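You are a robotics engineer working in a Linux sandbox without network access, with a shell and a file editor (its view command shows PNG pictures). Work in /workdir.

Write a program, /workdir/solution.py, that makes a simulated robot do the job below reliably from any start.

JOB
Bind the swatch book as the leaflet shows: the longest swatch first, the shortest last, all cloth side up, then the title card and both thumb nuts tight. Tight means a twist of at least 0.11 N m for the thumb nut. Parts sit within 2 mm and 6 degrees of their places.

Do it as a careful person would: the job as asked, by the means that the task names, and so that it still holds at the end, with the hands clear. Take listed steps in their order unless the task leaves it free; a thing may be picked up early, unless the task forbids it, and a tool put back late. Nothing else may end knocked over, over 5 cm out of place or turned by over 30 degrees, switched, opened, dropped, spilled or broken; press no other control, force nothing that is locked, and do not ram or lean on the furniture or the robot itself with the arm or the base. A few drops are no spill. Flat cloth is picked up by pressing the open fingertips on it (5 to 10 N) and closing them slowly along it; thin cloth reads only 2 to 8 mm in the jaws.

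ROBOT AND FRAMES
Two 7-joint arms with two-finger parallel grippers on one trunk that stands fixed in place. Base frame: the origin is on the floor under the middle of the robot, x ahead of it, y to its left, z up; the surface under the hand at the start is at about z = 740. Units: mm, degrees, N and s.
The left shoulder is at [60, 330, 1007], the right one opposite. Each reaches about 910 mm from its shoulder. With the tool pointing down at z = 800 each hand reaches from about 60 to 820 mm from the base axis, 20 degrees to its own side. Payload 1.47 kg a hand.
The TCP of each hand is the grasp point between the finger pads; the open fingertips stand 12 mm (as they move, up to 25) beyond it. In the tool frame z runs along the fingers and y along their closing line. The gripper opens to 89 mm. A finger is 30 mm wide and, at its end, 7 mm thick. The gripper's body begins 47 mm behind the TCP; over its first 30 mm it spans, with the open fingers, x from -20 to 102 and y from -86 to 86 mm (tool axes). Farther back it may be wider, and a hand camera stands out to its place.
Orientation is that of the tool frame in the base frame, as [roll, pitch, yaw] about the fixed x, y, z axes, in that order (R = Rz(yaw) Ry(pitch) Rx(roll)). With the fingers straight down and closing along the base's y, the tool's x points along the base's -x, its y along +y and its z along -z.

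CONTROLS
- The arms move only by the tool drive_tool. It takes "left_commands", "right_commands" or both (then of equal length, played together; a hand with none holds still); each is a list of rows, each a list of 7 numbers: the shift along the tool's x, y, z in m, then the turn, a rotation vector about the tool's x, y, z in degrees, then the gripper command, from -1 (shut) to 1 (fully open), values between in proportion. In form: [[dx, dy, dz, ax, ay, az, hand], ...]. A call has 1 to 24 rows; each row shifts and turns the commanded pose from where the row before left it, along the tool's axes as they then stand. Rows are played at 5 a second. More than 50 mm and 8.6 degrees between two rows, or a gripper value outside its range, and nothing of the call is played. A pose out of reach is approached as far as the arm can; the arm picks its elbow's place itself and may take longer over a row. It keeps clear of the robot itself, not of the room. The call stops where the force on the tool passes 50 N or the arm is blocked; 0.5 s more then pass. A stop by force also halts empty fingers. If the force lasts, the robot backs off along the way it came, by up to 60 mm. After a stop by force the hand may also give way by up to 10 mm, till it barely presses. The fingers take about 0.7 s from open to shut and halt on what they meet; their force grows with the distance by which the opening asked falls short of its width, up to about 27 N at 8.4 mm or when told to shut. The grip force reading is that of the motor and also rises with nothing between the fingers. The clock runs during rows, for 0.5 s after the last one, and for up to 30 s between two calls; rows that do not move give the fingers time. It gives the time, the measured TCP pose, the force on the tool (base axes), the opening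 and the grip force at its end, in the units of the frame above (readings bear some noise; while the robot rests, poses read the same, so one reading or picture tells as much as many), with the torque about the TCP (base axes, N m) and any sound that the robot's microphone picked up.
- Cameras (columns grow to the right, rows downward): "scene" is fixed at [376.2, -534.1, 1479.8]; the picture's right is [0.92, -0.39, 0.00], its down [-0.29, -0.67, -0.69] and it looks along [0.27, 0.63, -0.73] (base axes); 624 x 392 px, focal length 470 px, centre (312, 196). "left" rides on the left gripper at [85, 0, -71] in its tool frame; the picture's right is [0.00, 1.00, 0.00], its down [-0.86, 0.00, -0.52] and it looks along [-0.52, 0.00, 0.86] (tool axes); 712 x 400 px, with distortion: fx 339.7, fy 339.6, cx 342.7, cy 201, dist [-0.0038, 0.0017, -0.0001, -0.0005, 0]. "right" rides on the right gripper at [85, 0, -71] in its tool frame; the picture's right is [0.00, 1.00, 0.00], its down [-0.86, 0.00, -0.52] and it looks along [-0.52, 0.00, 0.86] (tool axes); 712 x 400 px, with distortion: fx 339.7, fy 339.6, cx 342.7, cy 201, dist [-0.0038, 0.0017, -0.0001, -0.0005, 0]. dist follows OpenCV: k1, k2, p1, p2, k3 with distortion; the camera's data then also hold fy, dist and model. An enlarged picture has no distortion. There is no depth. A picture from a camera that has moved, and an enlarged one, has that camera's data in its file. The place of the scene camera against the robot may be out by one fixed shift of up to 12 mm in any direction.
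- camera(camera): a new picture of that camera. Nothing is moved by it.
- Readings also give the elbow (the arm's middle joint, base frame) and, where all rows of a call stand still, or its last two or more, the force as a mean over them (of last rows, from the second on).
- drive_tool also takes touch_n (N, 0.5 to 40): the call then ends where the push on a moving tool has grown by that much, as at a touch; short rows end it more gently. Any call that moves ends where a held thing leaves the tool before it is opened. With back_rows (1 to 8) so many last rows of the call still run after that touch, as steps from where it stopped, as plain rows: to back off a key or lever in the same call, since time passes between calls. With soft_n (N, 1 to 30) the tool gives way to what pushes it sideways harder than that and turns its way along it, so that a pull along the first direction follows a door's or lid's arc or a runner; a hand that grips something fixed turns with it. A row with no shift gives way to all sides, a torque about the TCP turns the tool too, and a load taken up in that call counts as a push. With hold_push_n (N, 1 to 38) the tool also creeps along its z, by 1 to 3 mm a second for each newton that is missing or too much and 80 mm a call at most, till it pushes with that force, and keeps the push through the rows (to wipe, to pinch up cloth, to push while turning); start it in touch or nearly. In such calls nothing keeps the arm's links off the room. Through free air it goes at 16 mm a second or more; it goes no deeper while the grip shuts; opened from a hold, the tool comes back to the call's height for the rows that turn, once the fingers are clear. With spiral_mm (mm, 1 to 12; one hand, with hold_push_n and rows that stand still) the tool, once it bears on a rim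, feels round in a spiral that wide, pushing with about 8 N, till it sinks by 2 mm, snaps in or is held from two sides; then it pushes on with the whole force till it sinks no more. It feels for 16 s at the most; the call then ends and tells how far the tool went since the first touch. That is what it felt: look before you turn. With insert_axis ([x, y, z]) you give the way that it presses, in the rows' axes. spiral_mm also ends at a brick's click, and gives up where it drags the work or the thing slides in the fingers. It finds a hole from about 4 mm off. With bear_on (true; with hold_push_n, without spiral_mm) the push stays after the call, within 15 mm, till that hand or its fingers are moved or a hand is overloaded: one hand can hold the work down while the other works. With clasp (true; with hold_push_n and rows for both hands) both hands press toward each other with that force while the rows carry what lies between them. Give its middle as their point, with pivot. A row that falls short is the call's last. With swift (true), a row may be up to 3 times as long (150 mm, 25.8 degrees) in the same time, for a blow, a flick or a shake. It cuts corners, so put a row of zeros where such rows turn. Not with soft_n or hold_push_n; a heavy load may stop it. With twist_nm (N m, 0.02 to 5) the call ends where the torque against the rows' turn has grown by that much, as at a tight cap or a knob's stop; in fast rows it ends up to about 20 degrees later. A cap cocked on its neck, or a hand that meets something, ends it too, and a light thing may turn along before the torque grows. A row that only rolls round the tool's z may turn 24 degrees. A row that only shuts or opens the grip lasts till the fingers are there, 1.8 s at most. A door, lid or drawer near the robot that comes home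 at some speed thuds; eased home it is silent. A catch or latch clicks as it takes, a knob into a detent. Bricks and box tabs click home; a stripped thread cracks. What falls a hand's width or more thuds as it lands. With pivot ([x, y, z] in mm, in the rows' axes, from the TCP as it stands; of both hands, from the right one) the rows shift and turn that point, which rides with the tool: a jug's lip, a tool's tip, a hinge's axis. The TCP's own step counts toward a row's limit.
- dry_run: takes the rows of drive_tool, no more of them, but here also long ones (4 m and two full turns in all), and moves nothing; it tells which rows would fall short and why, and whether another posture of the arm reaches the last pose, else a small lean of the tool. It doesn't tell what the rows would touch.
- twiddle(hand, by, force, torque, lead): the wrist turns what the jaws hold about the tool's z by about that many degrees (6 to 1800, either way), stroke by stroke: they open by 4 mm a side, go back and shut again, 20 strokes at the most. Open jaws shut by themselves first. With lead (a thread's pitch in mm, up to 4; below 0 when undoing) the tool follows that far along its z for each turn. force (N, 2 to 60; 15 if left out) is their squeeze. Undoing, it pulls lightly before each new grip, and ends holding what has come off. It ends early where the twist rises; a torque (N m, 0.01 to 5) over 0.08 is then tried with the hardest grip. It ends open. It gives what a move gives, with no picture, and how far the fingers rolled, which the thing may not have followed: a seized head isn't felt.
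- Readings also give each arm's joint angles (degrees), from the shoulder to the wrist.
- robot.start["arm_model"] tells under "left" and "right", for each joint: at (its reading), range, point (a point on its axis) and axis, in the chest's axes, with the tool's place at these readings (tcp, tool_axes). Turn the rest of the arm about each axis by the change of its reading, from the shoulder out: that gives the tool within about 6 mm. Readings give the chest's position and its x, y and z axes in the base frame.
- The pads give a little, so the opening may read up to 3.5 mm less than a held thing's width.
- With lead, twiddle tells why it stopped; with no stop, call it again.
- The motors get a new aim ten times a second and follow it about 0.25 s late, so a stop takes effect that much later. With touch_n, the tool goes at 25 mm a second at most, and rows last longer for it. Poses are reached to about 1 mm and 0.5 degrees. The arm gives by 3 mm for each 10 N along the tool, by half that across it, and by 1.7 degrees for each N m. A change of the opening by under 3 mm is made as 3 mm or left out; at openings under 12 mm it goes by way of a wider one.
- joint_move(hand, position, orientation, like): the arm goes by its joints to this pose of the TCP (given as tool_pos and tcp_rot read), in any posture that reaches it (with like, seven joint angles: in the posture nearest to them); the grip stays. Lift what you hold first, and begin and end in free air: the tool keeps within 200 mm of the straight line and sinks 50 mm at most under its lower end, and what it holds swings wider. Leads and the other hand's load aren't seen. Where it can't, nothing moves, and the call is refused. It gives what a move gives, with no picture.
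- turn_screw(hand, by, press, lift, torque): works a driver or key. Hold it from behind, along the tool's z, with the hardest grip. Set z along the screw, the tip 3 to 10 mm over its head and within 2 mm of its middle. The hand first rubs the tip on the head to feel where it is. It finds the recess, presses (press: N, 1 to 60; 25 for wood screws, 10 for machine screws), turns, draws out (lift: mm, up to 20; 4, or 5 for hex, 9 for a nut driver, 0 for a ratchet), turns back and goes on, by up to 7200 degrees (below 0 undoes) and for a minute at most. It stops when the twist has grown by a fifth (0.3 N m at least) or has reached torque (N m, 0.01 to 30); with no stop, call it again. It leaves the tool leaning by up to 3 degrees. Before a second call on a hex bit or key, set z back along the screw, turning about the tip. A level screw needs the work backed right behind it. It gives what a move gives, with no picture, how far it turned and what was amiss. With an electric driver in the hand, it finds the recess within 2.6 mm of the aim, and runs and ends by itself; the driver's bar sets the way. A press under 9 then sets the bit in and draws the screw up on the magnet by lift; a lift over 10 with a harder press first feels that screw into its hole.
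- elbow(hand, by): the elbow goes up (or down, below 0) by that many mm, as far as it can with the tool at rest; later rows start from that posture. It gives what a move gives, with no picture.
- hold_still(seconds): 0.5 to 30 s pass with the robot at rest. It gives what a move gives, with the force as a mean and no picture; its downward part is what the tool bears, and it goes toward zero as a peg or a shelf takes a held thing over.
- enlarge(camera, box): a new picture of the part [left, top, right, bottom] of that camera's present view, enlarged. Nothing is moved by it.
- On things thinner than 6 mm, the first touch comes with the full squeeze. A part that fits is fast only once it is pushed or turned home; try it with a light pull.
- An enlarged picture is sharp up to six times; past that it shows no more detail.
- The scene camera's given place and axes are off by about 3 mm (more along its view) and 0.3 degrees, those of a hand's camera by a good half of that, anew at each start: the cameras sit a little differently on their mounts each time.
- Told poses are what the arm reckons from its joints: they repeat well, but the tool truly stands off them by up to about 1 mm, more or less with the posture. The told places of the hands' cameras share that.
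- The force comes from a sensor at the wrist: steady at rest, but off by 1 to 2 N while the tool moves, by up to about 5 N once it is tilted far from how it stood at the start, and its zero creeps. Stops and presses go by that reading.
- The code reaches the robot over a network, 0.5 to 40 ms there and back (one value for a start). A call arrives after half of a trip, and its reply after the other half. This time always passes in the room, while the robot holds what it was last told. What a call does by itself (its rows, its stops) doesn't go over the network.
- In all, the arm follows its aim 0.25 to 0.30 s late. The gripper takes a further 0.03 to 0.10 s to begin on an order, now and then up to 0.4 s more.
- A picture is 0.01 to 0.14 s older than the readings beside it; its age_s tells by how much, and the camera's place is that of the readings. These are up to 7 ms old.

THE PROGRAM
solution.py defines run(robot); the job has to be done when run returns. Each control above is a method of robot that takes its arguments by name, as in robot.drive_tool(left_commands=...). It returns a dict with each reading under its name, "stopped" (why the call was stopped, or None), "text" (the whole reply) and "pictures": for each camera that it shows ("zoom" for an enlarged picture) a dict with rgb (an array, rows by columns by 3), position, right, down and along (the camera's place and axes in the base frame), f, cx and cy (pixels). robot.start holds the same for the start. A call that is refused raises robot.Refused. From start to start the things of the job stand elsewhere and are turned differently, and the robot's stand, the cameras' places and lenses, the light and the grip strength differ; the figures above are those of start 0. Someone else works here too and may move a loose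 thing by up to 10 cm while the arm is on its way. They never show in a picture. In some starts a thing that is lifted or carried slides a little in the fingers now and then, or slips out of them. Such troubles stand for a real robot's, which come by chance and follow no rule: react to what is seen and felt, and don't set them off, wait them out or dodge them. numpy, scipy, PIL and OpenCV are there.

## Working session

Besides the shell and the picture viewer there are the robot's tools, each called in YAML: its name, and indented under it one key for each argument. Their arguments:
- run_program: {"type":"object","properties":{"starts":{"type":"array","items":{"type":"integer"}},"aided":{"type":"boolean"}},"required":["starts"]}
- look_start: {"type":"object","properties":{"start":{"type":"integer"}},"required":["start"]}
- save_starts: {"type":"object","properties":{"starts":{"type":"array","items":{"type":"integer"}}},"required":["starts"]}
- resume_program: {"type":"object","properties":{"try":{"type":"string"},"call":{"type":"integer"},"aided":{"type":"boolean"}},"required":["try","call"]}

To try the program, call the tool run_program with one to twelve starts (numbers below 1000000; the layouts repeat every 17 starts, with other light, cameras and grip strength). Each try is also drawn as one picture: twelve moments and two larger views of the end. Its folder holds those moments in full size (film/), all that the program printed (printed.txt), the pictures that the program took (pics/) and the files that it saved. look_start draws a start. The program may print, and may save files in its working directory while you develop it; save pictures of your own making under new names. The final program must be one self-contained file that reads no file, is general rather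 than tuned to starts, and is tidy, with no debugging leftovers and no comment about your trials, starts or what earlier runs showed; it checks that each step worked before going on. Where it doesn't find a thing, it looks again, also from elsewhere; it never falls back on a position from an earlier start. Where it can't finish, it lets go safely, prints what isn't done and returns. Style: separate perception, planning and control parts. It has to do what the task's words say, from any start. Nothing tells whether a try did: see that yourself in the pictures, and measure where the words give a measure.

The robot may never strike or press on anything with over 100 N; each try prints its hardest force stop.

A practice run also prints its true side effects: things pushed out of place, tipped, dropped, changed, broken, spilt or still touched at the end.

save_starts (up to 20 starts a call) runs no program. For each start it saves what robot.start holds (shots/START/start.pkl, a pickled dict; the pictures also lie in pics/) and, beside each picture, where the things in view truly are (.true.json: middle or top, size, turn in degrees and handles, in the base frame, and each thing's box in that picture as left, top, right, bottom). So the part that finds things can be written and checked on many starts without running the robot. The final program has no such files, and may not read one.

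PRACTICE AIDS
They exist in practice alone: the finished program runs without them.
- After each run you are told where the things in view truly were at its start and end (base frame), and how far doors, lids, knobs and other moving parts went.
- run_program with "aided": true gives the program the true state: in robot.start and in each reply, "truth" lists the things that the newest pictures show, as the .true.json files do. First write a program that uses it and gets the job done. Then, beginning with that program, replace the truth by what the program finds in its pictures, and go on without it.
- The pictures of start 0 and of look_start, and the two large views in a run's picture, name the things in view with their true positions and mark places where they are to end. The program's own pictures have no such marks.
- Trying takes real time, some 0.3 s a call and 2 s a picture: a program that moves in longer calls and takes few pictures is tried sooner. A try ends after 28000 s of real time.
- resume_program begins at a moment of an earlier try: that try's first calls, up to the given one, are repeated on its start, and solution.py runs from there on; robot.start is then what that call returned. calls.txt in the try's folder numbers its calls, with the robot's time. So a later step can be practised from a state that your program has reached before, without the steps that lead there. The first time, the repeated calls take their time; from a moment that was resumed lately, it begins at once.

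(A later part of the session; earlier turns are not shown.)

```bash
cd /workdir && cat src/c_models.py src/d_find.py
```

```text
# ======================================================================================
# Perception: the things' edges, and their poses from a guess
# ======================================================================================

@dataclass(eq=False)
class Card:
    length: int = None             # unknown while its tail hasn't shown
    pose: np.ndarray = None
    sharpness: float = 0.0         # how well it showed where its pose was taken; 0 while it is lost
    home: np.ndarray = None        # its pose on its blocks

    @property
    def is_title(self):
        return self.length == TITLE_LENGTH

    @property
    def name(self):
        return "the title card" if self.is_title else f"the {self.length} mm swatch"

    @property
    def rectangle(self):
        return HEADER_END - (self.length or TITLE_LENGTH), -CARD_WIDTH / 2, HEADER_END, CARD_WIDTH / 2

    @property
    def box(self):
        return box_of(self.rectangle, -CARD_THICKNESS, 0)

    def lies_at(self, pose):
        return distance(self.pose, pose) < 9 and angle_between(self.pose[:3, 0], pose[:3, 0]) < 8

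    def edges(self, view=None, pose=None):
        cue = "colour" if self.is_title else "lighter"
        holes = [Edge(ring(HOLE_RADIUS, -CLOTH_THICKNESS, y)[::-1], cue, CARD_THICKNESS, 0.6) for y in HOLE_PLACES]
        return holes + (self.title_edges(view, pose) if self.is_title else self.swatch_edges(-120))

    def stacked_edges(self, view, pose):
        """On the posts the holes are filled, and the header's end hardly shows against the ones under it."""
        return (self.title_edges(view, pose) if self.is_title else self.swatch_edges(-35))[1:]

    def swatch_edges(self, farthest):
        """The header's end and sides, and the cloth's edges as far as x = farthest."""
        tail, right, head, left = self.rectangle
        header = sides((CLOTH_START, right, head, left), -CLOTH_THICKNESS)
        cloth = sides((max(tail, farthest), right, CLOTH_START, left), step=4)
        return ([Edge(header[i], "colour", CARD_THICKNESS) for i in (0, 1, 3)] + [Edge(cloth[0], "darker", 0, 3)]
                + [Edge(side, "colour", CARD_THICKNESS, 0.5) for side in cloth[1::2]])

    def title_edges(self, view, pose):
        """The title card is black all over: where a side face shows, its foot is the edge that is seen."""
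        eye, edges = carry(inverse(pose), view.eye), []
        for side in sides(self.rectangle, -CLOTH_THICKNESS):
            face_shows = np.cross(side[-1] - side[0], eye - side[0])[2] < 0
            edges.append(Edge(side - face_shows * (CARD_THICKNESS - CLOTH_THICKNESS) * UP, "colour"))
        return edges


@dataclass(eq=False)
class Nut:
    pose: np.ndarray
    sharpness: float = 0.0
    name = "a thumb nut"
    box = corners((-NUT_RADIUS, -NUT_RADIUS, -NUT_HEIGHT / 2), (NUT_RADIUS, NUT_RADIUS, NUT_HEIGHT / 2))

    @property
    def upright(self):
        return abs(self.pose[2, 2]) > 0.7

    @staticmethod
    def edges(view, pose):
        end = np.sign((view.eye - pose[:3, 3]) @ pose[:3, 2]) or 1.0
        edges = [Edge(silhouette(view, pose, NUT_PROFILE), "brass")]
        if abs(unit(view.eye - pose[:3, 3]) @ pose[:3, 2]) > 0.35:
            edges += [Edge(ring(radius, end * NUT_HEIGHT / 2), "colour", 0, 0.5) for radius in (NUT_FACE, NUT_MOUTH)]
        return edges


def post_edges(view, pose, places=HOLE_PLACES):
    edges = []
    for y in places:
        outline = silhouette(view, pose, POST_PROFILE, y)
        edges += [Edge(outline[outline[:, 2] > POST_PROFILE[-1][1] + 0.01], "brass"),
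                  Edge(ring(POST_PROFILE[0][0], y=y, count=16), "colour", 0, 0.5)]
    return edges


def rail_edges(view=None, pose=None):
    """The long sides of the wooden rails around the book's back."""
    return [Edge(side, "lighter") for rail in RAILS for side in sides(rail, RAIL_TOP, step=4) if len(side) > 4]


def finger_edges(opening):
    inner, tip = opening / 2, tip_reach(opening)
    lines = (((-14.3, inner, tip - 16), (-14.3, inner, tip - 4)),
             ((-12, inner, tip - 1.3), (11, inner, tip - 1.3)),
             ((15, inner + 3, tip - 1.3), (15, inner + 6, tip - 1.3)),
             ((15, inner + 7.8, tip - 3), (15, inner + 7.8, tip - 13)),
             ((15, inner + 8.7, tip - 19), (15, inner + 8.7, tip - 32)))
    runs = [np.linspace(*line, 8) for line in lines]
    return [Edge(run * (1, -1, 1), "darker") for run in runs] + [Edge(run[::-1], "darker") for run in runs]


def locate_camera(picture, tool, opening):
    """Where the camera truly sits on the gripper, from the fingers' outline; None if that doesn't show."""
    view, edges = View(picture, tool, CAMERA_PLACE), finger_edges(opening)
    start = slide_to_edges(view, edges, tool, 5.0, np.arange(-5.0, 5.5))
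    fit = fit_edges(view, lambda *_: edges, start, (3, 3, 3, 0.1, 0.1, 0.1), 1.2)
    return CAMERA_PLACE - (inverse(tool) @ fit.pose)[:3, 3] if fit.support > 0.75 else None


def locate(view, model, guess, search, loose, least_support):
    """The pose of a thing that is at most search away from the guess; None if it isn't there."""
    def drift(pose):
        return (inverse(guess) @ pose)[:3, 3]

    edges, spread = model(view, guess), np.maximum(loose[:3], 0.3)
    depths = np.linspace(-1, 1, 5) * spread[2] if spread[2] > 1 else (0.0,)
    drifts = [np.zeros(3)] + [drift(slide_to_edges(view, edges, guess, search, (depth,))) for depth in depths]
    fits = [fit_edges(view, model, guess @ shift(*np.clip(start, -3 * np.array(loose[:3]), 3 * np.array(loose[:3]))), loose)
            for start in drifts]
    fit = max(fits, key=lambda fit: fit.support - 0.01 * np.sum((drift(fit.pose) / spread) ** 2))
    return fit.pose if fit.support >= least_support else None


def locate_nut(view, spot, search):
    """The pose of a nut that stands or lies near a spot; None if there is none."""
    postures = [np.eye(4)] + [turn(z=heading) @ turn(y=90) for heading in range(0, 180, 20)]
    fits = []
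    for posture in postures:
        guess = shift(*spot) @ posture
        start = slide_to_edges(view, Nut.edges(view, guess), guess, search)
        loose = (3, 3, 1, 1, 1, 1) if posture is postures[0] else (1, 3, 3, 12, 1, 1)
        fits.append(fit_edges(view, Nut.edges, start, loose))
        if fits[0].support > 0.85:
            break
    best = max(fits, key=lambda fit: fit.support)
    return best.pose if best.support > 0.5 else None


def measure_length(view, pose):
    """A swatch's length, or None if its tail is hidden. The cloth ends at the first sharp change across it;
    a faint change counts only where the white label lies just before it."""
    xs = np.arange(CLOTH_START - 4, -230, -1.0)
    strip, seen = view.flatten(pose, xs, np.arange(-24.0, 25.0))
    label_side, plain_side = strip[:, :21, :3].mean(1), strip[:, -21:, :3].mean(1)
    level = plain_side.mean(1) + 12
    lighter = (label_side - plain_side).mean(1) / level
    places = np.arange(24, len(xs) - 4)
    change = np.array([np.abs(plain_side[i - 3:i].mean(0) - plain_side[i + 1:i + 4].mean(0)).max() / level[i - 2]
                       for i in places])
    label = np.array([lighter[i - 10:i - 4].mean() - max(lighter[i - 22:i - 14].mean(), lighter[i - 1:i + 2].mean())
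                      for i in places])
    ends = np.flatnonzero((change > 0.25) | ((change > 0.04) & (label > 0.25)))
    if not len(ends):
        return None
    end = places[ends[0] + np.argmax(change[ends[0]:ends[0] + 6])]
    if seen[:end + 4].mean(1).min() < 0.9:
        return None
    return next((length for length in SWATCH_LENGTHS if abs(HEADER_END - xs[end] - length) < 6), None)
# ======================================================================================
# Perception: finding things without a guess
# ======================================================================================

class TopView:
    """A view flattened onto a level plane, around the spot under the camera."""

    def __init__(self, view, z, cell):
        self.z, self.cell = z, cell
        span = min(1.3 * (view.eye[2] - z), 400)
        xs, ys = (np.arange(middle - span, middle + span, 10.0) for middle in view.eye[:2])
        rows, columns = np.nonzero(view.flatten(shift(z=z), xs, ys)[1])
        self.xs, self.ys = (np.arange(part.min() - 10, part.max() + 10, cell) for part in (xs[rows], ys[columns]))
        self.image, self.seen = view.flatten(shift(z=z), self.xs, self.ys)

    def peaks(self, score, least, apart):
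        """The points where the score is highest for some way around, the best first."""
        size = 2 * int(apart / self.cell) + 1
        rows, columns = np.nonzero((score >= least) & (score == ndimage.maximum_filter(score, size)) & self.seen)
        order = np.argsort(-score[rows, columns])
        return [(np.array([self.xs[rows[i]], self.ys[columns[i]], self.z]), (rows[i], columns[i])) for i in order]

    def around(self, channel, radius):
        """A channel's values in twelve directions around every cell."""
        return np.array([np.roll(channel, np.round(step[:2] / self.cell).astype(int), (0, 1))
                         for step in ring(radius, count=12)])

    def matches(self, marks, grounds, headings, least):
        """The poses at which a pattern shows: brassy rectangles (marks) against plain ones (grounds)."""
        outline = np.vstack([box_of(rectangle, 0, 0) for rectangle in (*marks, *grounds)])
        brass = np.where(self.seen, self.image[..., 3], 0).astype(np.float32)
        scores = []
        for heading in headings:
            turned = carry(turn(z=heading), outline)[:, :2] / self.cell
            low, high = np.floor(turned.min(0)).astype(int), np.ceil(turned.max(0)).astype(int)
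            grid = np.stack(np.broadcast_arrays(*np.ogrid[low[0]:high[0] + 1, low[1]:high[1] + 1], 0), -1)
            local = carry(turn(z=-heading), grid * self.cell)
            marked, plain = (np.any([within(local, part) for part in parts], axis=0) for parts in (marks, grounds))
            area = (marked | plain).astype(np.float32)
            pattern = area * (marked - marked.sum() / area.sum())
            likeness, total, energy = (cv2.filter2D(image, -1, kernel.astype(np.float32), anchor=(-low[1], -low[0]))
                                       for image, kernel in ((brass, pattern), (brass, area), (brass ** 2, area)))
            spread = energy - total ** 2 / area.sum() + area.sum() * 0.02 ** 2
            scores.append(likeness / np.sqrt(spread * (pattern ** 2).sum()))
        best = np.argmax(scores, axis=0)
        return [level_pose(point, headings[best[cell]]) for point, cell in self.peaks(np.max(scores, 0), least, 40)]


def find_swatches(view, z):
    """Swatches show as two dark holes in a white header. Most lie level, at about the height z."""
    top = TopView(view, z, 1.0)
    white = ndimage.gaussian_filter(top.image[..., :3].min(-1), 1.0)
    rim = top.around(white, 5.0).min(0)
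    holes = [point for point, _ in top.peaks((rim - white) / (rim + 25), 0.12, 5)[:80]]
    edges, cards = Card().edges(), []
    for a, b in combinations(holes, 2):
        if not 0.5 < np.linalg.norm(a - b) / np.ptp(HOLE_PLACES) < 1.3:
            continue
        best = Fit(None, 0.72)
        for rolls, pitches, loose in (((0,), (0,), 3), (range(-56, 57, 8), range(-30, 31, 10), 8)):
            poses = [pose for pair, roll, pitch in product(((a, b), (b, a)), rolls, pitches)
                     for pose in [pose_by_holes(view, *pair, roll) @ turn(y=pitch)] if -22 < pose[2, 3] - z < 45]
            if poses and best.support < 0.92:
                start = poses[np.argmax(edge_scores(view, edges, poses))]
                fit = fit_edges(view, lambda *_: edges, start, (5, 5, 5, loose, loose, 5))
                best = fit if fit.support > best.support + 0.05 * (best.pose is not None) else best
        if best.pose is not None and looks_like_swatch(view, best.pose):
            pose = about_as_high(view, best.pose, z)
            cards.append(Card(measure_length(view, pose), pose, sharpness(view, best)))
    return cards


def about_as_high(view, pose, z):
    """Distance and tilt show poorly from afar: a card that may lie level at the height z is taken to."""
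    far = (view.eye[2] - z) / 300
    if abs(pose[2, 3] - z) > 14 * far ** 2 or angle_between(pose[:3, 2], UP) > 10 * far:
        return pose
    return level_pose(view.at_height(pose[:3, 3], z), heading_of(pose[:3, 0]))


def pose_by_holes(view, left, right, roll):
    """The pose of a card whose holes lie on the lines of sight through two points, the left one raised by roll."""
    rays = np.array([left, right]) - view.eye
    rays /= -rays[:, 2:]
    spacing, roll = np.ptp(HOLE_PLACES), np.radians(roll)
    apart, offset = rays[0] - rays[1], -spacing * np.sin(roll) * rays.mean(0)
    depth = np.roots([apart @ apart, 2 * apart @ offset, offset @ offset - spacing ** 2]).real.max()
    across = depth * apart + offset
    middle = view.eye + depth * rays.mean(0) - spacing * np.sin(roll) * apart / 4
    return level_pose(middle, heading_of(across) - 90) @ turn(x=np.degrees(roll))


def find_title(view, z):
    """The title card shows as two lines of gold on plain dark grey."""
    title, lines = Card(TITLE_LENGTH), [(low, -21, high, 21) for low, high in TITLE_LINES]
    fits = []
    for guess in TopView(view, z, 2.0).matches(lines, [title.rectangle], np.arange(0, 360, 10), 0.55)[:4]:
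        for pose in (guess, guess @ shift(TITLE_LINES[0][1] + TITLE_LINES[1][0]) @ turn(z=180)):
            start = slide_to_edges(view, title.edges(view, pose), pose, 3)
            fits.append(fit_edges(view, title.edges, start, (4, 4, 6, 8, 8, 6)))
    fits = [fit for fit in fits if fit.support > 0.6 and looks_like_title(view, fit.pose)]
    return [Card(TITLE_LENGTH, about_as_high(view, fit.pose, z), sharpness(view, fit))
            for fit in sorted(fits, key=lambda fit: -fit.support)[:1]]


def looks_like_title(view, pose):
    plain = np.vstack([view.patch(pose, part) for part in ((-11, -12, 11, 12), (-11, -25, -6, 25), (6, -25, 11, 25))])
    grey = plain.mean(0)
    gold = np.array([view.patch(pose, (low, -16, high, 16)).mean(0) for low, high in TITLE_LINES]) / grey
    return (np.all(plain.std(0) < 0.15 * grey + 2) and grey.min() > 0.55 * grey.max()
            and np.all(gold[:, 0] > 1.15) and np.all(gold[:, 0] > 1.1 * gold[:, 2]))


def looks_like_swatch(view, pose):
    header, cloth = (view.patch(pose, (x, -25, x + 3, 25)).mean(0) for x in (CLOTH_START + 1.5, CLOTH_START - 4))
    return (cloth / header).min() < 0.88 and header.min() > 0.65 * header.max()


def sharpness(view, fit):
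    """Near things that are seen from straight above, and wholly, are placed best."""
    sight = view.eye - fit.pose[:3, 3]
    return fit.support ** 2 * sight[2] / (sight @ sight)


def find_nuts(view, z, relief):
    """Nuts show as small round spots of brass. Their poses are rough, and taken to be upright."""
    top = TopView(view, z, 1.5)
    brass = ndimage.gaussian_filter(top.image[..., 3], 2.0)
    surroundings = np.sort(top.around(brass, 17), axis=0)[8]
    nuts = []
    for point, _ in top.peaks(brass - np.maximum(surroundings, 0), 0.27, 12)[:12]:
        guess = shift(*relief.resting(view, point, NUT_HEIGHT / 2))
        start = slide_to_edges(view, Nut.edges(view, guess), guess, 6)
        fit = fit_edges(view, Nut.edges, start, (3, 3, 1, 1, 1, 1))
        if fit.support > 0.45:
            nuts.append(Nut(level_pose(view.at_height(fit.pose[:3, 3], guess[2, 3])), sharpness(view, fit)))
    return nuts


def find_book(view, table):
    """The book lies between wooden rails on a green board."""
    board = table + BOARD_THICKNESS
    for guess in TopView(view, board + RAIL_HEIGHT, 3.0).matches(RAILS, BESIDE_RAILS, np.arange(-45, 46, 3), 0.45)[:3]:
        guess[2, 3] = board + BACK_THICKNESS + POST_HEIGHT
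        pose = locate(view, rail_edges, guess, 5, (5, 5, 0.2, 0.1, 0.1, 3), 0.75)
        if pose is not None:
            return pose
    return None


def find_leaflet(views, book, table):
    """The leaflet leans back from just behind the board: first its foot is sought, then its sides."""
    def best(runs, poses):
        edges = [Edge(run, "lighter") for run in runs]
        return poses[np.argmax(sum(edge_scores(view, edges, poses, 2.5) for view in views))]

    _, left, foot, right = sides((0, -LEAFLET_WIDTH / 2, 130, LEAFLET_WIDTH / 2), step=6)
    behind = level_pose((*book[:2, 3], table), heading_of(book[:3, 0])) @ shift(x=BOARD[2])
    pose = best([foot[np.abs(foot[:, 1]) < 120]], [behind @ shift(x) @ turn(z=heading) @ turn(y=-LEAFLET_SLOPE)
                                                   for x in range(6, 40, 2) for heading in range(-6, 7)])
    return best([left, right], [pose @ shift(y=y) for y in range(-200, 200, 2)])
```

```bash
cd /workdir && cat src/e_scene.py src/f_plan.py
```

```text
# ======================================================================================
# Perception: what is known of the scene
# ======================================================================================

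FAINT = 1e-9                 # the sharpness of a pose that any new sight replaces


class Scene:
    """The book, the leaflet and the loose parts as they were last seen."""

    def __init__(self):
        self.table = TABLE_ABOUT
        self.book = self.leaflet = None
        self.cards = [Card(length) for length in (*SWATCH_LENGTHS, TITLE_LENGTH)]      # the loose ones, in their order
        self.strangers = []                    # swatches that were seen without their tails
        self.unmeasured = []                   # and those whose tails don't show from anywhere
        self.nuts, self.blocks = [], []
        self.bound = []                        # the cards on the posts, from the back up
        self.closed_posts = []                 # the places of the posts that carry a nut
        self.tight_posts = set()

    @property
    def stack_top(self):
        """The height of the top card, or of the back, in the book's frame."""
        return CARD_THICKNESS * len(self.bound) - POST_HEIGHT

    @property
    def loose(self):
        return [thing for thing in self.cards + self.strangers + self.nuts if thing.sharpness]

    def lying_on(self, pose, rectangle):
        """The loose things that reach over a rectangle of a pose's xy plane."""
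        def reaches_over(thing):
            points = carry(inverse(pose) @ thing.pose, box_points(thing.box))
            return (within(points, rectangle, -2) & (points[:, 2] > CARD_THICKNESS / 2)).any()

        return [thing for thing in self.cards + self.nuts if thing.sharpness and reaches_over(thing)]

    def obstacle_to(self, thing):
        """The next thing to clear away from the stack, or from a card that is to go there; None if all is clear."""
        def on_top_of(thing):
            return self.lying_on(thing.pose, thing.rectangle) if isinstance(thing, Card) else []

        area = thing.rectangle if isinstance(thing, Card) else self.bound[-1].rectangle
        on_stack = [other for other in self.lying_on(self.book @ shift(z=self.stack_top), area) if other is not thing]
        obstacle = next(iter(on_top_of(thing) + on_stack), None)
        return next(iter(on_top_of(obstacle)), obstacle)

    def set_book(self, pose):
        """Where the book has clearly shifted, the board has, with all that is on it."""
        pose = level_pose(pose[:3, 3], heading_of(pose[:3, 0]))
        if self.book is not None and not self.on_posts(pose, 3):
            motion = pose @ inverse(self.book)
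            self.blocks = [motion @ block for block in self.blocks]
            for thing in self.cards + self.nuts + self.bound:
                if thing.pose is not None:
                    thing.pose, thing.sharpness = motion @ thing.pose, min(thing.sharpness, FAINT)
            for card in self.cards:
                card.home = None if card.home is None else motion @ card.home
        self.book = pose

    def take_in_cards(self, view):
        z = self.table + BOARD_THICKNESS + BLOCK_SIZE[2] + CARD_THICKNESS
        for seen in find_swatches(view, z) + find_title(view, z) if self.cards else ():
            if not self.behind_leaflet(view, seen.pose[:3, 3]):
                self.merge_card(seen)
        self.strangers = [stranger for stranger in self.strangers
                          if not any(card.sharpness and card.lies_at(stranger.pose) for card in self.cards)]

    def merge_card(self, seen):
        """A card is known again by its place or, if it was lost or moved, by its length."""
        alike = next((card for card in self.cards if card.length == seen.length), None)
        here = [card for card in self.cards if card.sharpness and card.lies_at(seen.pose)]
        if alike and not alike.sharpness:
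            known = alike
        elif here:
            known = here[0] if seen.sharpness > here[0].sharpness and here[0].is_title == seen.is_title else None
        elif self.on_posts(seen.pose, 12):
            known = None
        else:
            known = alike
            if not seen.length and not any(other.lies_at(seen.pose) for other in self.strangers + self.unmeasured):
                self.strangers.append(seen)
        if known:
            known.pose, known.sharpness = untilted(seen.pose, UP, 2.5), seen.sharpness

    def take_in_nuts(self, view):
        for seen in find_nuts(view, self.table + BOARD_THICKNESS + NUT_HEIGHT / 2, Relief(self, self.nuts, False)):
            spot = seen.pose[:3, 3]
            if self.behind_leaflet(view, spot) or self.before_post(view, spot):
                continue
            known = [nut for nut in self.nuts if np.linalg.norm(nut.pose[:2, 3] - spot[:2]) < 2 * NUT_RADIUS - 3]
            if not known:
                self.nuts.append(seen)
            elif seen.sharpness > known[0].sharpness:
                known[0].pose, known[0].sharpness = seen.pose, seen.sharpness

    def lose(self, thing):
        """The thing isn't where it was; what lies around it may have shifted, too."""
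        self.nuts = [nut for nut in self.nuts if nut is not thing]
        for other in self.cards + self.nuts:
            other.sharpness = min(other.sharpness, FAINT)
        thing.sharpness, self.strangers, self.unmeasured = 0.0, [], []

    def note_blocks(self):
        """The blocks that the cards rest on stay behind when these are taken."""
        z = self.table + BOARD_THICKNESS + BLOCK_SIZE[2] + CARD_THICKNESS
        for card in self.cards:
            card.home = level_pose((*card.pose[:2, 3], z), heading_of(card.pose[:3, 0]))
            for x in (0, 2 * HEADER_END - card.length):
                self.blocks.append(card.home @ shift(x, 0, -CARD_THICKNESS))

    def ground(self, point):
        on_board = within(carry(inverse(self.book), point), BOARD, 1.0)
        return self.table + BOARD_THICKNESS * on_board

    def on_posts(self, pose, tolerance=9.0):
        holes = [(0, y, 0) for y in HOLE_PLACES]
        return np.abs(carry(inverse(self.book) @ pose, holes) - holes)[:, :2].max() < tolerance

    def behind_leaflet(self, view, point):
        eye, point = carry(inverse(self.leaflet), [view.eye, point])
        crossing = eye + (point - eye) * eye[2] / (eye[2] - point[2])
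        return within(crossing, (0, -LEAFLET_WIDTH / 2, LEAFLET_LENGTH, LEAFLET_WIDTH / 2))

    def before_post(self, view, point):
        """Whether the line of sight through a point passes the brass of a post, or of the nut on it."""
        heights = self.book[2, 3] + np.arange(self.stack_top, 8, 2)
        ray = carry(inverse(self.book), [view.at_height(point, z) for z in heights])
        return any(np.hypot(ray[:, 0], ray[:, 1] - y).min() < (NUT_RADIUS + 2 if y in self.closed_posts else 6)
                   for y in HOLE_PLACES)

    def solids(self, without, with_posts):
        """All that stands on the table, as (pose, box)."""
        board = -POST_HEIGHT - BACK_THICKNESS
        parts = [box_of(BOARD, board - BOARD_THICKNESS, board), box_of(BACK, board, -POST_HEIGHT)]
        parts += [box_of(rail, board, board + RAIL_HEIGHT) for rail in RAILS]
        if with_posts:
            parts += [box_of((-3, y - 3, 3, y + 3), board, 0) for y in HOLE_PLACES]
            parts += [Nut.box + (0, y, self.stack_top + NUT_HEIGHT / 2) for y in self.closed_posts]
        block = corners(np.multiply(BLOCK_SIZE, (-0.5, -0.5, -1)), np.multiply(BLOCK_SIZE, (0.5, 0.5, 0)))
        leaflet = box_of((-6, -LEAFLET_WIDTH / 2 - 6, LEAFLET_LENGTH + 6, LEAFLET_WIDTH / 2 + 6), 0, 6)
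        loose = [thing for thing in self.loose if thing not in without]
        return ([(self.book, box) for box in parts] + [(pose, block) for pose in self.blocks]
                + [(thing.pose, thing.box) for thing in self.bound + loose] + [(self.leaflet, leaflet)])


class Relief:
    """The heights of all that stands on the table, on a 1 mm grid."""
    LOW, SIZE = np.array([150, -850]), (1050, 1800)

    def __init__(self, scene, without=(), with_posts=True):
        slices = []
        for pose, box in scene.solids(without, with_posts):
            low, high = box.min(0), box.max(0)
            steps = (np.abs(pose[2, :2]) * (high - low)[:2]).astype(int) + 2
            xs, ys = (np.linspace(low[axis], high[axis], steps[axis]) for axis in range(2))
            slices += [carry(pose, box_of((x0, y0, x1, y1), low[2], high[2]))
                       for (x0, x1), (y0, y1) in product(pairwise(xs), pairwise(ys))]
        heights = np.full(self.SIZE, scene.table, np.float32)
        for points in sorted(slices, key=lambda points: points[:, 2].max()):
            outline = np.round(points[:, :2] - self.LOW)[:, ::-1].astype(np.int32)
            cv2.fillConvexPoly(heights, cv2.convexHull(outline), float(points[:, 2].max()))
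        self.widened = {0: heights}

    def under(self, points, margin=0):
        """The greatest height within margin of each point; with a margin below 0, the least."""
        if margin not in self.widened:
            disc = cv2.getStructuringElement(cv2.MORPH_ELLIPSE, (2 * abs(margin) + 1,) * 2)
            self.widened[margin] = (cv2.dilate if margin > 0 else cv2.erode)(self.widened[0], disc)
        cells = np.clip(np.round(points[:, :2] - self.LOW).astype(int), 0, np.subtract(self.SIZE, 1))
        return self.widened[margin][cells[:, 0], cells[:, 1]]

    def room(self, points, margin):
        """How far the points could sink; below 0, how far they have to rise."""
        return (points[:, 2] - self.under(points, margin)).min()

    def settled(self, view, pose, box):
        """A pose that seems to hover or sink in a little, slid along the line of sight until it touches."""
        gap = self.room(carry(pose, box_points(box, 2)), -2)
        point = view.at_height(pose[:3, 3], pose[2, 3] - gap * (abs(gap) < 2.5))
        return shift(*point - pose[:3, 3]) @ pose

    def resting(self, view, point, height):
        """The first place on the line of sight through a point that is that high over what lies under it."""
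        ray = np.array([view.at_height(point, z) for z in point[2] + np.arange(45, -20, -0.5)])
        return ray[np.argmax(ray[:, 2] - height <= self.under(ray))]
# ======================================================================================
# Planning
# ======================================================================================

SHOULDERS = {"left": np.array([60.0, 330.0, 1007.0]), "right": np.array([60.0, -330.0, 1007.0])}
UPPER_ARM, FOREARM, FOREARM_BEND, WRIST_OFFSET, WRIST_TO_TCP = 297.7, 351.2, 12.75, 76.0, 247.0
LOOK_HEIGHT = 55.0           # a thing is looked at from this far over its grip
NEAREST_GROUND = 380.0       # nothing is put down nearer to the robot
RIGHTING_LEAN = 62.0         # the hand's swing that lets a lying nut drop onto its end
ROUTE_STEP, TURN_STEP = 36.0, 8.0
FINGER_GAP = 1.5             # the least room under the fingers where they must not touch


def leaning(lean, heading=0.0):
    """The tool pointing down, its camera toward the heading, its fingers then swung that way by lean."""
    return turn(z=heading) @ turn(y=-lean) @ turn(x=180)


def on_corner(lean, width):
    """The tool's pose that has the fingers' lowest corner at the origin."""
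    return leaning(lean) @ shift(FINGER_HALF_WIDTH, 0, -tip_reach(width))


def tool_heading(tool):
    """The way that the camera's side of the tool faces, read off the jaws' level closing line."""
    return heading_of(tool[:3, 1]) + 90


def bearing(hand, point):
    return heading_of(point - SHOULDERS[hand])


def wrist_roll(hand, tool):
    return (tool_heading(tool) - bearing(hand, tool[:3, 3]) + 180) % 360 - 180


def strain(hand, tool):
    """What a pose costs the arm: it grows near full stretch, a straight wrist and the end of its roll."""
    axis = tool[:3, 2]
    span = tool[:3, 3] - WRIST_TO_TCP * axis - SHOULDERS[hand]
    along, across = span @ axis, np.linalg.norm(np.cross(span, axis)) - WRIST_OFFSET
    stretch = np.hypot(along, across)
    spare = UPPER_ARM + FOREARM - stretch
    if spare < 8 or stretch < 200:
        return np.inf
    droop = np.degrees(np.arccos((FOREARM ** 2 + stretch ** 2 - UPPER_ARM ** 2) / (2 * FOREARM * stretch)))
    bend = np.degrees(np.arctan2(across, along)) - droop - FOREARM_BEND
    roll = abs(wrist_roll(hand, tool))
    if bend < 10 or roll > 140:
        return np.inf
    return max(40 - spare, 0) / 10 + max(30 - bend, 0) / 7 + max(roll - 60, 0) / 40


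@lru_cache(maxsize=None)
def gripper_points(opening):
    """Points all over the gripper, in the tool frame."""
    points = []
    for low, high in np.vstack([finger_boxes(opening), BODY_BOXES]):
        step = 3 if high[2] > 5 else 8
        grid = np.array(list(product(*(np.linspace(a, b, int((b - a) / step) + 2) for a, b in zip(low, high)))))
        points.append(grid[(np.isclose(grid, low) | np.isclose(grid, high)).any(1)])
    return np.vstack(points)


def room_for_jaws(relief, tool, width, opening, margin):
    """How far jaws that grip a width at this pose, and come or go with their tips as deep, could sink."""
    opened = tool @ shift(z=tip_reach(width) - tip_reach(opening))
    return min(relief.room(carry(pose, gripper_points(round(gap))), margin)
               for pose, gap in ((tool, width), (opened, opening)))


def withdrawn(tool, way):
    """The tool drawn that far up, square to the line on which its jaws close."""
    return shift(*way * unit(UP - tool[:3, 1] * tool[2, 1])) @ tool


@dataclass
class Grip:
    """One way to take a thing. Of the poses that a round thing may be said to have, pose is the one meant."""
    pose: np.ndarray
    hold: np.ndarray           # the tool's pose in the thing's frame, once the jaws are shut
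    width: float
    depth: float               # how far the fingers reach down its side
    least_depth: float
    cost: float
    hand: str = None
    opening: float = None      # of the jaws on their way in
    goal: np.ndarray = None    # the thing's pose where it is to go

    @property
    def tool(self):
        return self.pose @ self.hold


def card_grips(card, depth, for_threading):
    """Across the long edges, with the camera toward the holes. For threading, the camera has to see past them.
    A card with one edge on the ground is better taken askew, by jaws more level than it lies."""
    farthest = -card.rectangle[0] - 4
    best = min(farthest - 4, 45)
    roll = np.degrees(np.arcsin(card.pose[2, 1]))
    askews = {0} if for_threading else {0, np.clip(roll / 2, -12, 12), np.clip(roll, -20, 20)}
    balance = card.length / 2 - HEADER_END - 8
    behinds = np.arange(14, min(farthest, 62) + 1, 4) if for_threading else np.arange(14, farthest + 1, 8)
    behinds, best = behinds[abs(behinds - balance) < 60], best if for_threading else balance
    for lean, behind, askew in product((0, 6, 12, 18, 24, 30, 36, 42), behinds, askews):
        edge = carry(turn(x=abs(askew)), (0, CARD_WIDTH / 2, 0))
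        hold = shift(-behind) @ turn(x=-askew) @ shift(z=-depth - edge[2]) @ on_corner(lean, 2 * edge[1])
        yield Grip(card.pose, hold, 2 * edge[1], depth, 2.0 if for_threading else 0.5,
                   abs(lean - 10) / 12 + abs(behind - best) / 20)


def turning_hold():
    """The tool's pose in the frame of a nut that it turns."""
    return shift(-FINGER_HALF_WIDTH, 0, NUT_HEIGHT / 2 - 10) @ on_corner(0, 2 * NUT_RADIUS)


def nut_grips(nut, for_turning):
    """Across the knurling. A nut that is to be turned has to lie on the tool's axis."""
    width, middle = 2 * NUT_RADIUS, nut.pose[:3, 3]
    if not nut.upright:
        for side in () if for_turning else (0, 180):
            pose = level_pose(middle, heading_of(nut.pose[:3, 2]) + side) @ turn(y=90)
            hold = turn(y=-90) @ shift(-5, 0, 1 - NUT_RADIUS) @ on_corner(0, width)
            yield Grip(pose, hold, width, 2 * NUT_RADIUS - 1, NUT_RADIUS + 3, 0)
        return
    styles = [(0, 15, 10)] if for_turning else [(0, 15, 11), (0, 7, 11), (0, 23, 11), (15, 6, 12), (25, 5, 12),
                                                (35, 5, 12), (42, 4, 12)]
    for (lean, behind, depth), heading in product(styles, range(0, 360, 10)):
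        hold = shift(-behind, 0, NUT_HEIGHT / 2 - depth) @ on_corner(lean, width)
        least = depth - (1.5 if for_turning else 6 if lean == 0 else 4)
        yield Grip(level_pose(middle, heading), hold, width, depth, least, lean / 20 + (lean == 0 and behind != 15))


def choose_grip(grips, goals, relief, hand_at_work, hands=HANDS):
    """The cheapest grip with which one hand reaches the thing and one of its goals, given as (cost, pose);
    None if there is none. Without goals it only has to reach the thing."""
    options, ends = [], {}
    for grip, hand in product(grips, hands):
        key = hand, grip.hold.tobytes()
        if key not in ends:
            ends[key] = min(((strain(hand, goal @ grip.hold) + cost, goal) for cost, goal in goals),
                            key=lambda end: end[0], default=(np.inf, None)) if goals is not None else (0, None)
        cost = grip.cost + ends[key][0] + (hand != hand_at_work)
        if np.isfinite(cost):
            cost += max(strain(hand, grip.tool), strain(hand, raised(grip.tool, LOOK_HEIGHT)))
            options.append(replace(grip, hand=hand, goal=ends[key][1], cost=cost))
    best = None
    for grip in sorted((grip for grip in options if np.isfinite(grip.cost)), key=lambda grip: grip.cost):
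        if best and grip.cost >= best.cost:
            break
        for spare, margin, penalty in ((14, 4, 0.0), (10, 3, 1.0), (8, 2, 2.5), (6, 1, 5.0)):
            lost = max(-room_for_jaws(relief, grip.tool, grip.width, grip.width + spare, margin), 0)
            cost = grip.cost + penalty + lost
            if grip.depth - lost >= grip.least_depth and (not best or cost < best.cost):
                best = replace(grip, cost=cost, opening=grip.width + spare, depth=grip.depth - lost,
                               hold=inverse(grip.pose) @ withdrawn(grip.tool, lost))
            if not lost:
                break
    return best


def free_places(scene, relief, thing):
    """Level, empty places to put a thing down, from where one hand can take it on to the posts: (cost, pose)."""
    def cost_of(pose):
        onward = min(strain(hand, pose @ shift(-20, 0, 20) @ leaning(0)) + strain(hand, scene.book @ leaning(0))
                     for hand in HANDS)
        return onward + distance(pose, thing.pose) / 150

    is_card = isinstance(thing, Card)
    outline = box_points(thing.box, 6) * (1, 1.3, 0) if is_card else np.vstack([ring(22), ring(10)])
    places = []
    for x, y, heading in product(range(-330, 71, 20), range(-400, 401, 25), (0, 90, -90) if is_card else (0,)):
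        pose = scene.book @ level_pose((x, y, 0), heading)
        pose[2, 3] = scene.ground(pose[:3, 3])
        around = carry(pose, outline)
        if around[:, 0].min() > NEAREST_GROUND and relief.room(around, 10) > -1 \
                and relief.under(around).min() > pose[2, 3] - 1:
            places.append((cost_of(pose), pose))
    places = sorted((place for place in places if np.isfinite(place[0])), key=lambda place: place[0])[:60]
    if is_card:
        goals = [(cost + 3, raised(pose, CARD_THICKNESS)) for cost, pose in places]
        if relief.room(carry(thing.home, outline), 3) > -1 + CARD_THICKNESS and np.isfinite(cost_of(thing.home)):
            goals.append((cost_of(thing.home), thing.home))
        return goals
    if thing.upright:
        return [(cost, pose @ shift(z=NUT_HEIGHT / 2) @ turn(z=heading))
                for (cost, pose), heading in product(places, (-45, 0, 45))]
    return [(cost, pose @ shift(z=10) @ turn(z=heading) @ turn(y=90 - RIGHTING_LEAN))
            for (cost, pose), heading in product(places, (-90, -60, 60, 90))]


def choose_drag(thing, grips, relief, hand_at_work):
    """Where the jaws find no room: the hand, the pose of its shut fingertips on the thing, and the shortest
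    free slide after which they do; None if there is none. grips(thing) gives the ways to take it."""
    points = box_points(thing.box)
    underside = carry(thing.pose, points[points[:, 2] < -1])
    middle = carry(thing.pose, thing.box.mean(0))
    top = middle + UP * (np.ptp(thing.box[:, 2]) / 2)
    slack = min(relief.room(underside, 0), 0) - 1.5
    for way in (way for reach in (8, 16, 28, 45, 70) for way in ring(reach, count=12)):
        if any(relief.room(underside + share * way, 0) < slack for share in np.linspace(0, 1, 24)):
            continue
        moved = replace(thing, pose=shift(*way) @ thing.pose)
        if not choose_grip(grips(moved), None, relief, hand_at_work):
            continue
        presses = [(hand, shift(*top) @ turn(z=heading) @ on_corner(lean, 0) @ shift(-FINGER_HALF_WIDTH * (lean == 0)))
                   for hand, lean, heading in product(HANDS, (0, 15, 30), (0, -45, 45))]
        costs = [max(strain(hand, tool), strain(hand, shift(*way) @ tool)) + (hand != hand_at_work)
                 if relief.room(carry(tool, gripper_points(0)), 2) > -2 else np.inf for hand, tool in presses]
        if np.isfinite(min(costs)):
            return *presses[np.argmin(costs)], way
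    return None


def close_to(tool, other):
    return distance(tool, other) < 25 and np.linalg.norm(rotation_vector(inverse(tool) @ other)) < 20


def in_sight(tool, point):
    return angle_between(carry(inverse(tool), point) - CAMERA_PLACE, CAMERA_SIGHT) < 24


def viewpoint(spot, height, hand_at_work, relief=None, hands=HANDS):
    """The hand and tool pose from which to look at a spot, with the camera that far over it."""
    options = []
    for hand, lean, share in product(hands, (0, 10, 20, 30, 40, 50), (0, 0.5, 1)):
        posture = leaning(lean, share * bearing(hand, spot))
        sight = posture[:3, :3] @ CAMERA_SIGHT
        tool = shift(*spot + sight * height / sight[2]) @ posture @ shift(*-CAMERA_PLACE)
        if not relief or relief.room(carry(tool, gripper_points(round(OPEN))), 12) > 15:
            options.append((strain(hand, tool) + abs(lean - 22) / 15 + share + 1.5 * (hand != hand_at_work), hand, tool))
    cost, hand, tool = min(options, key=lambda option: option[0], default=(np.inf, None, None))
    return (hand, tool) if np.isfinite(cost) else None


def steps(start, end, stride):
    """Poses from start to end, that far apart at most and no more than one row's turn."""
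    rotation, way = rotation_vector(inverse(start) @ end), end[:3, 3] - start[:3, 3]
    count = int(np.ceil(max(np.linalg.norm(way) / stride, np.linalg.norm(rotation) / TURN_STEP) - 1e-3))
    return [shift(*share * way) @ start @ turn(*share * rotation) for share in np.arange(1, count + 1) / max(count, 1)]


def route(hand, start, end, relief, load, clearance, lowest):
    """Waypoints that keep the load, given as points in the tool frame, that clear over the relief and not
    under the height lowest. They draw back toward the robot where that spares a climb."""
    def drawn_back(way):
        limit = max(start[0, 3], end[0, 3]) - way
        turns = [start, *(shift(x=min(limit - pose[0, 3], 0)) @ pose for pose in (start, end)), end]
        rolls = [wrist_roll(hand, pose) for pose in turns[1:3]]
        if abs(rolls[0] - rolls[1]) > 120:
            middle = (turns[1][:3, 3] + turns[2][:3, 3]) / 2
            turns.insert(2, shift(*middle) @ leaning(0, bearing(hand, middle) + np.mean(rolls)))
        poses = [start]
        for a, b in pairwise(turns):
            poses += steps(a, raised(b, a[2, 3] - b[2, 3]), ROUTE_STEP)
        least = []
        for pose in poses:
            points = carry(pose, load)
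            room = min(points[:, 2].min() - lowest, relief.room(points, 8) - clearance if relief else np.inf)
            least.append(pose[2, 3] - room)
        least = ndimage.maximum_filter1d(least, 3, mode="nearest")
        heights = np.minimum(np.maximum.accumulate(least), np.maximum.accumulate(least[::-1])[::-1])
        if np.isfinite(lowest):
            heights = np.maximum(heights, np.linspace(start[2, 3], end[2, 3], len(poses)))
        return [raised(pose, height - pose[2, 3]) for pose, height in zip(poses, heights)] + [end]

    def cost(poses):
        base = min(start[2, 3], end[2, 3])
        return sum(distance(a, b) * (1 + (b[2, 3] - base) / 25) for a, b in pairwise([start] + poses))

    return min((drawn_back(way) for way in (0, 30, 60, 90, 140, 200)), key=cost)
```

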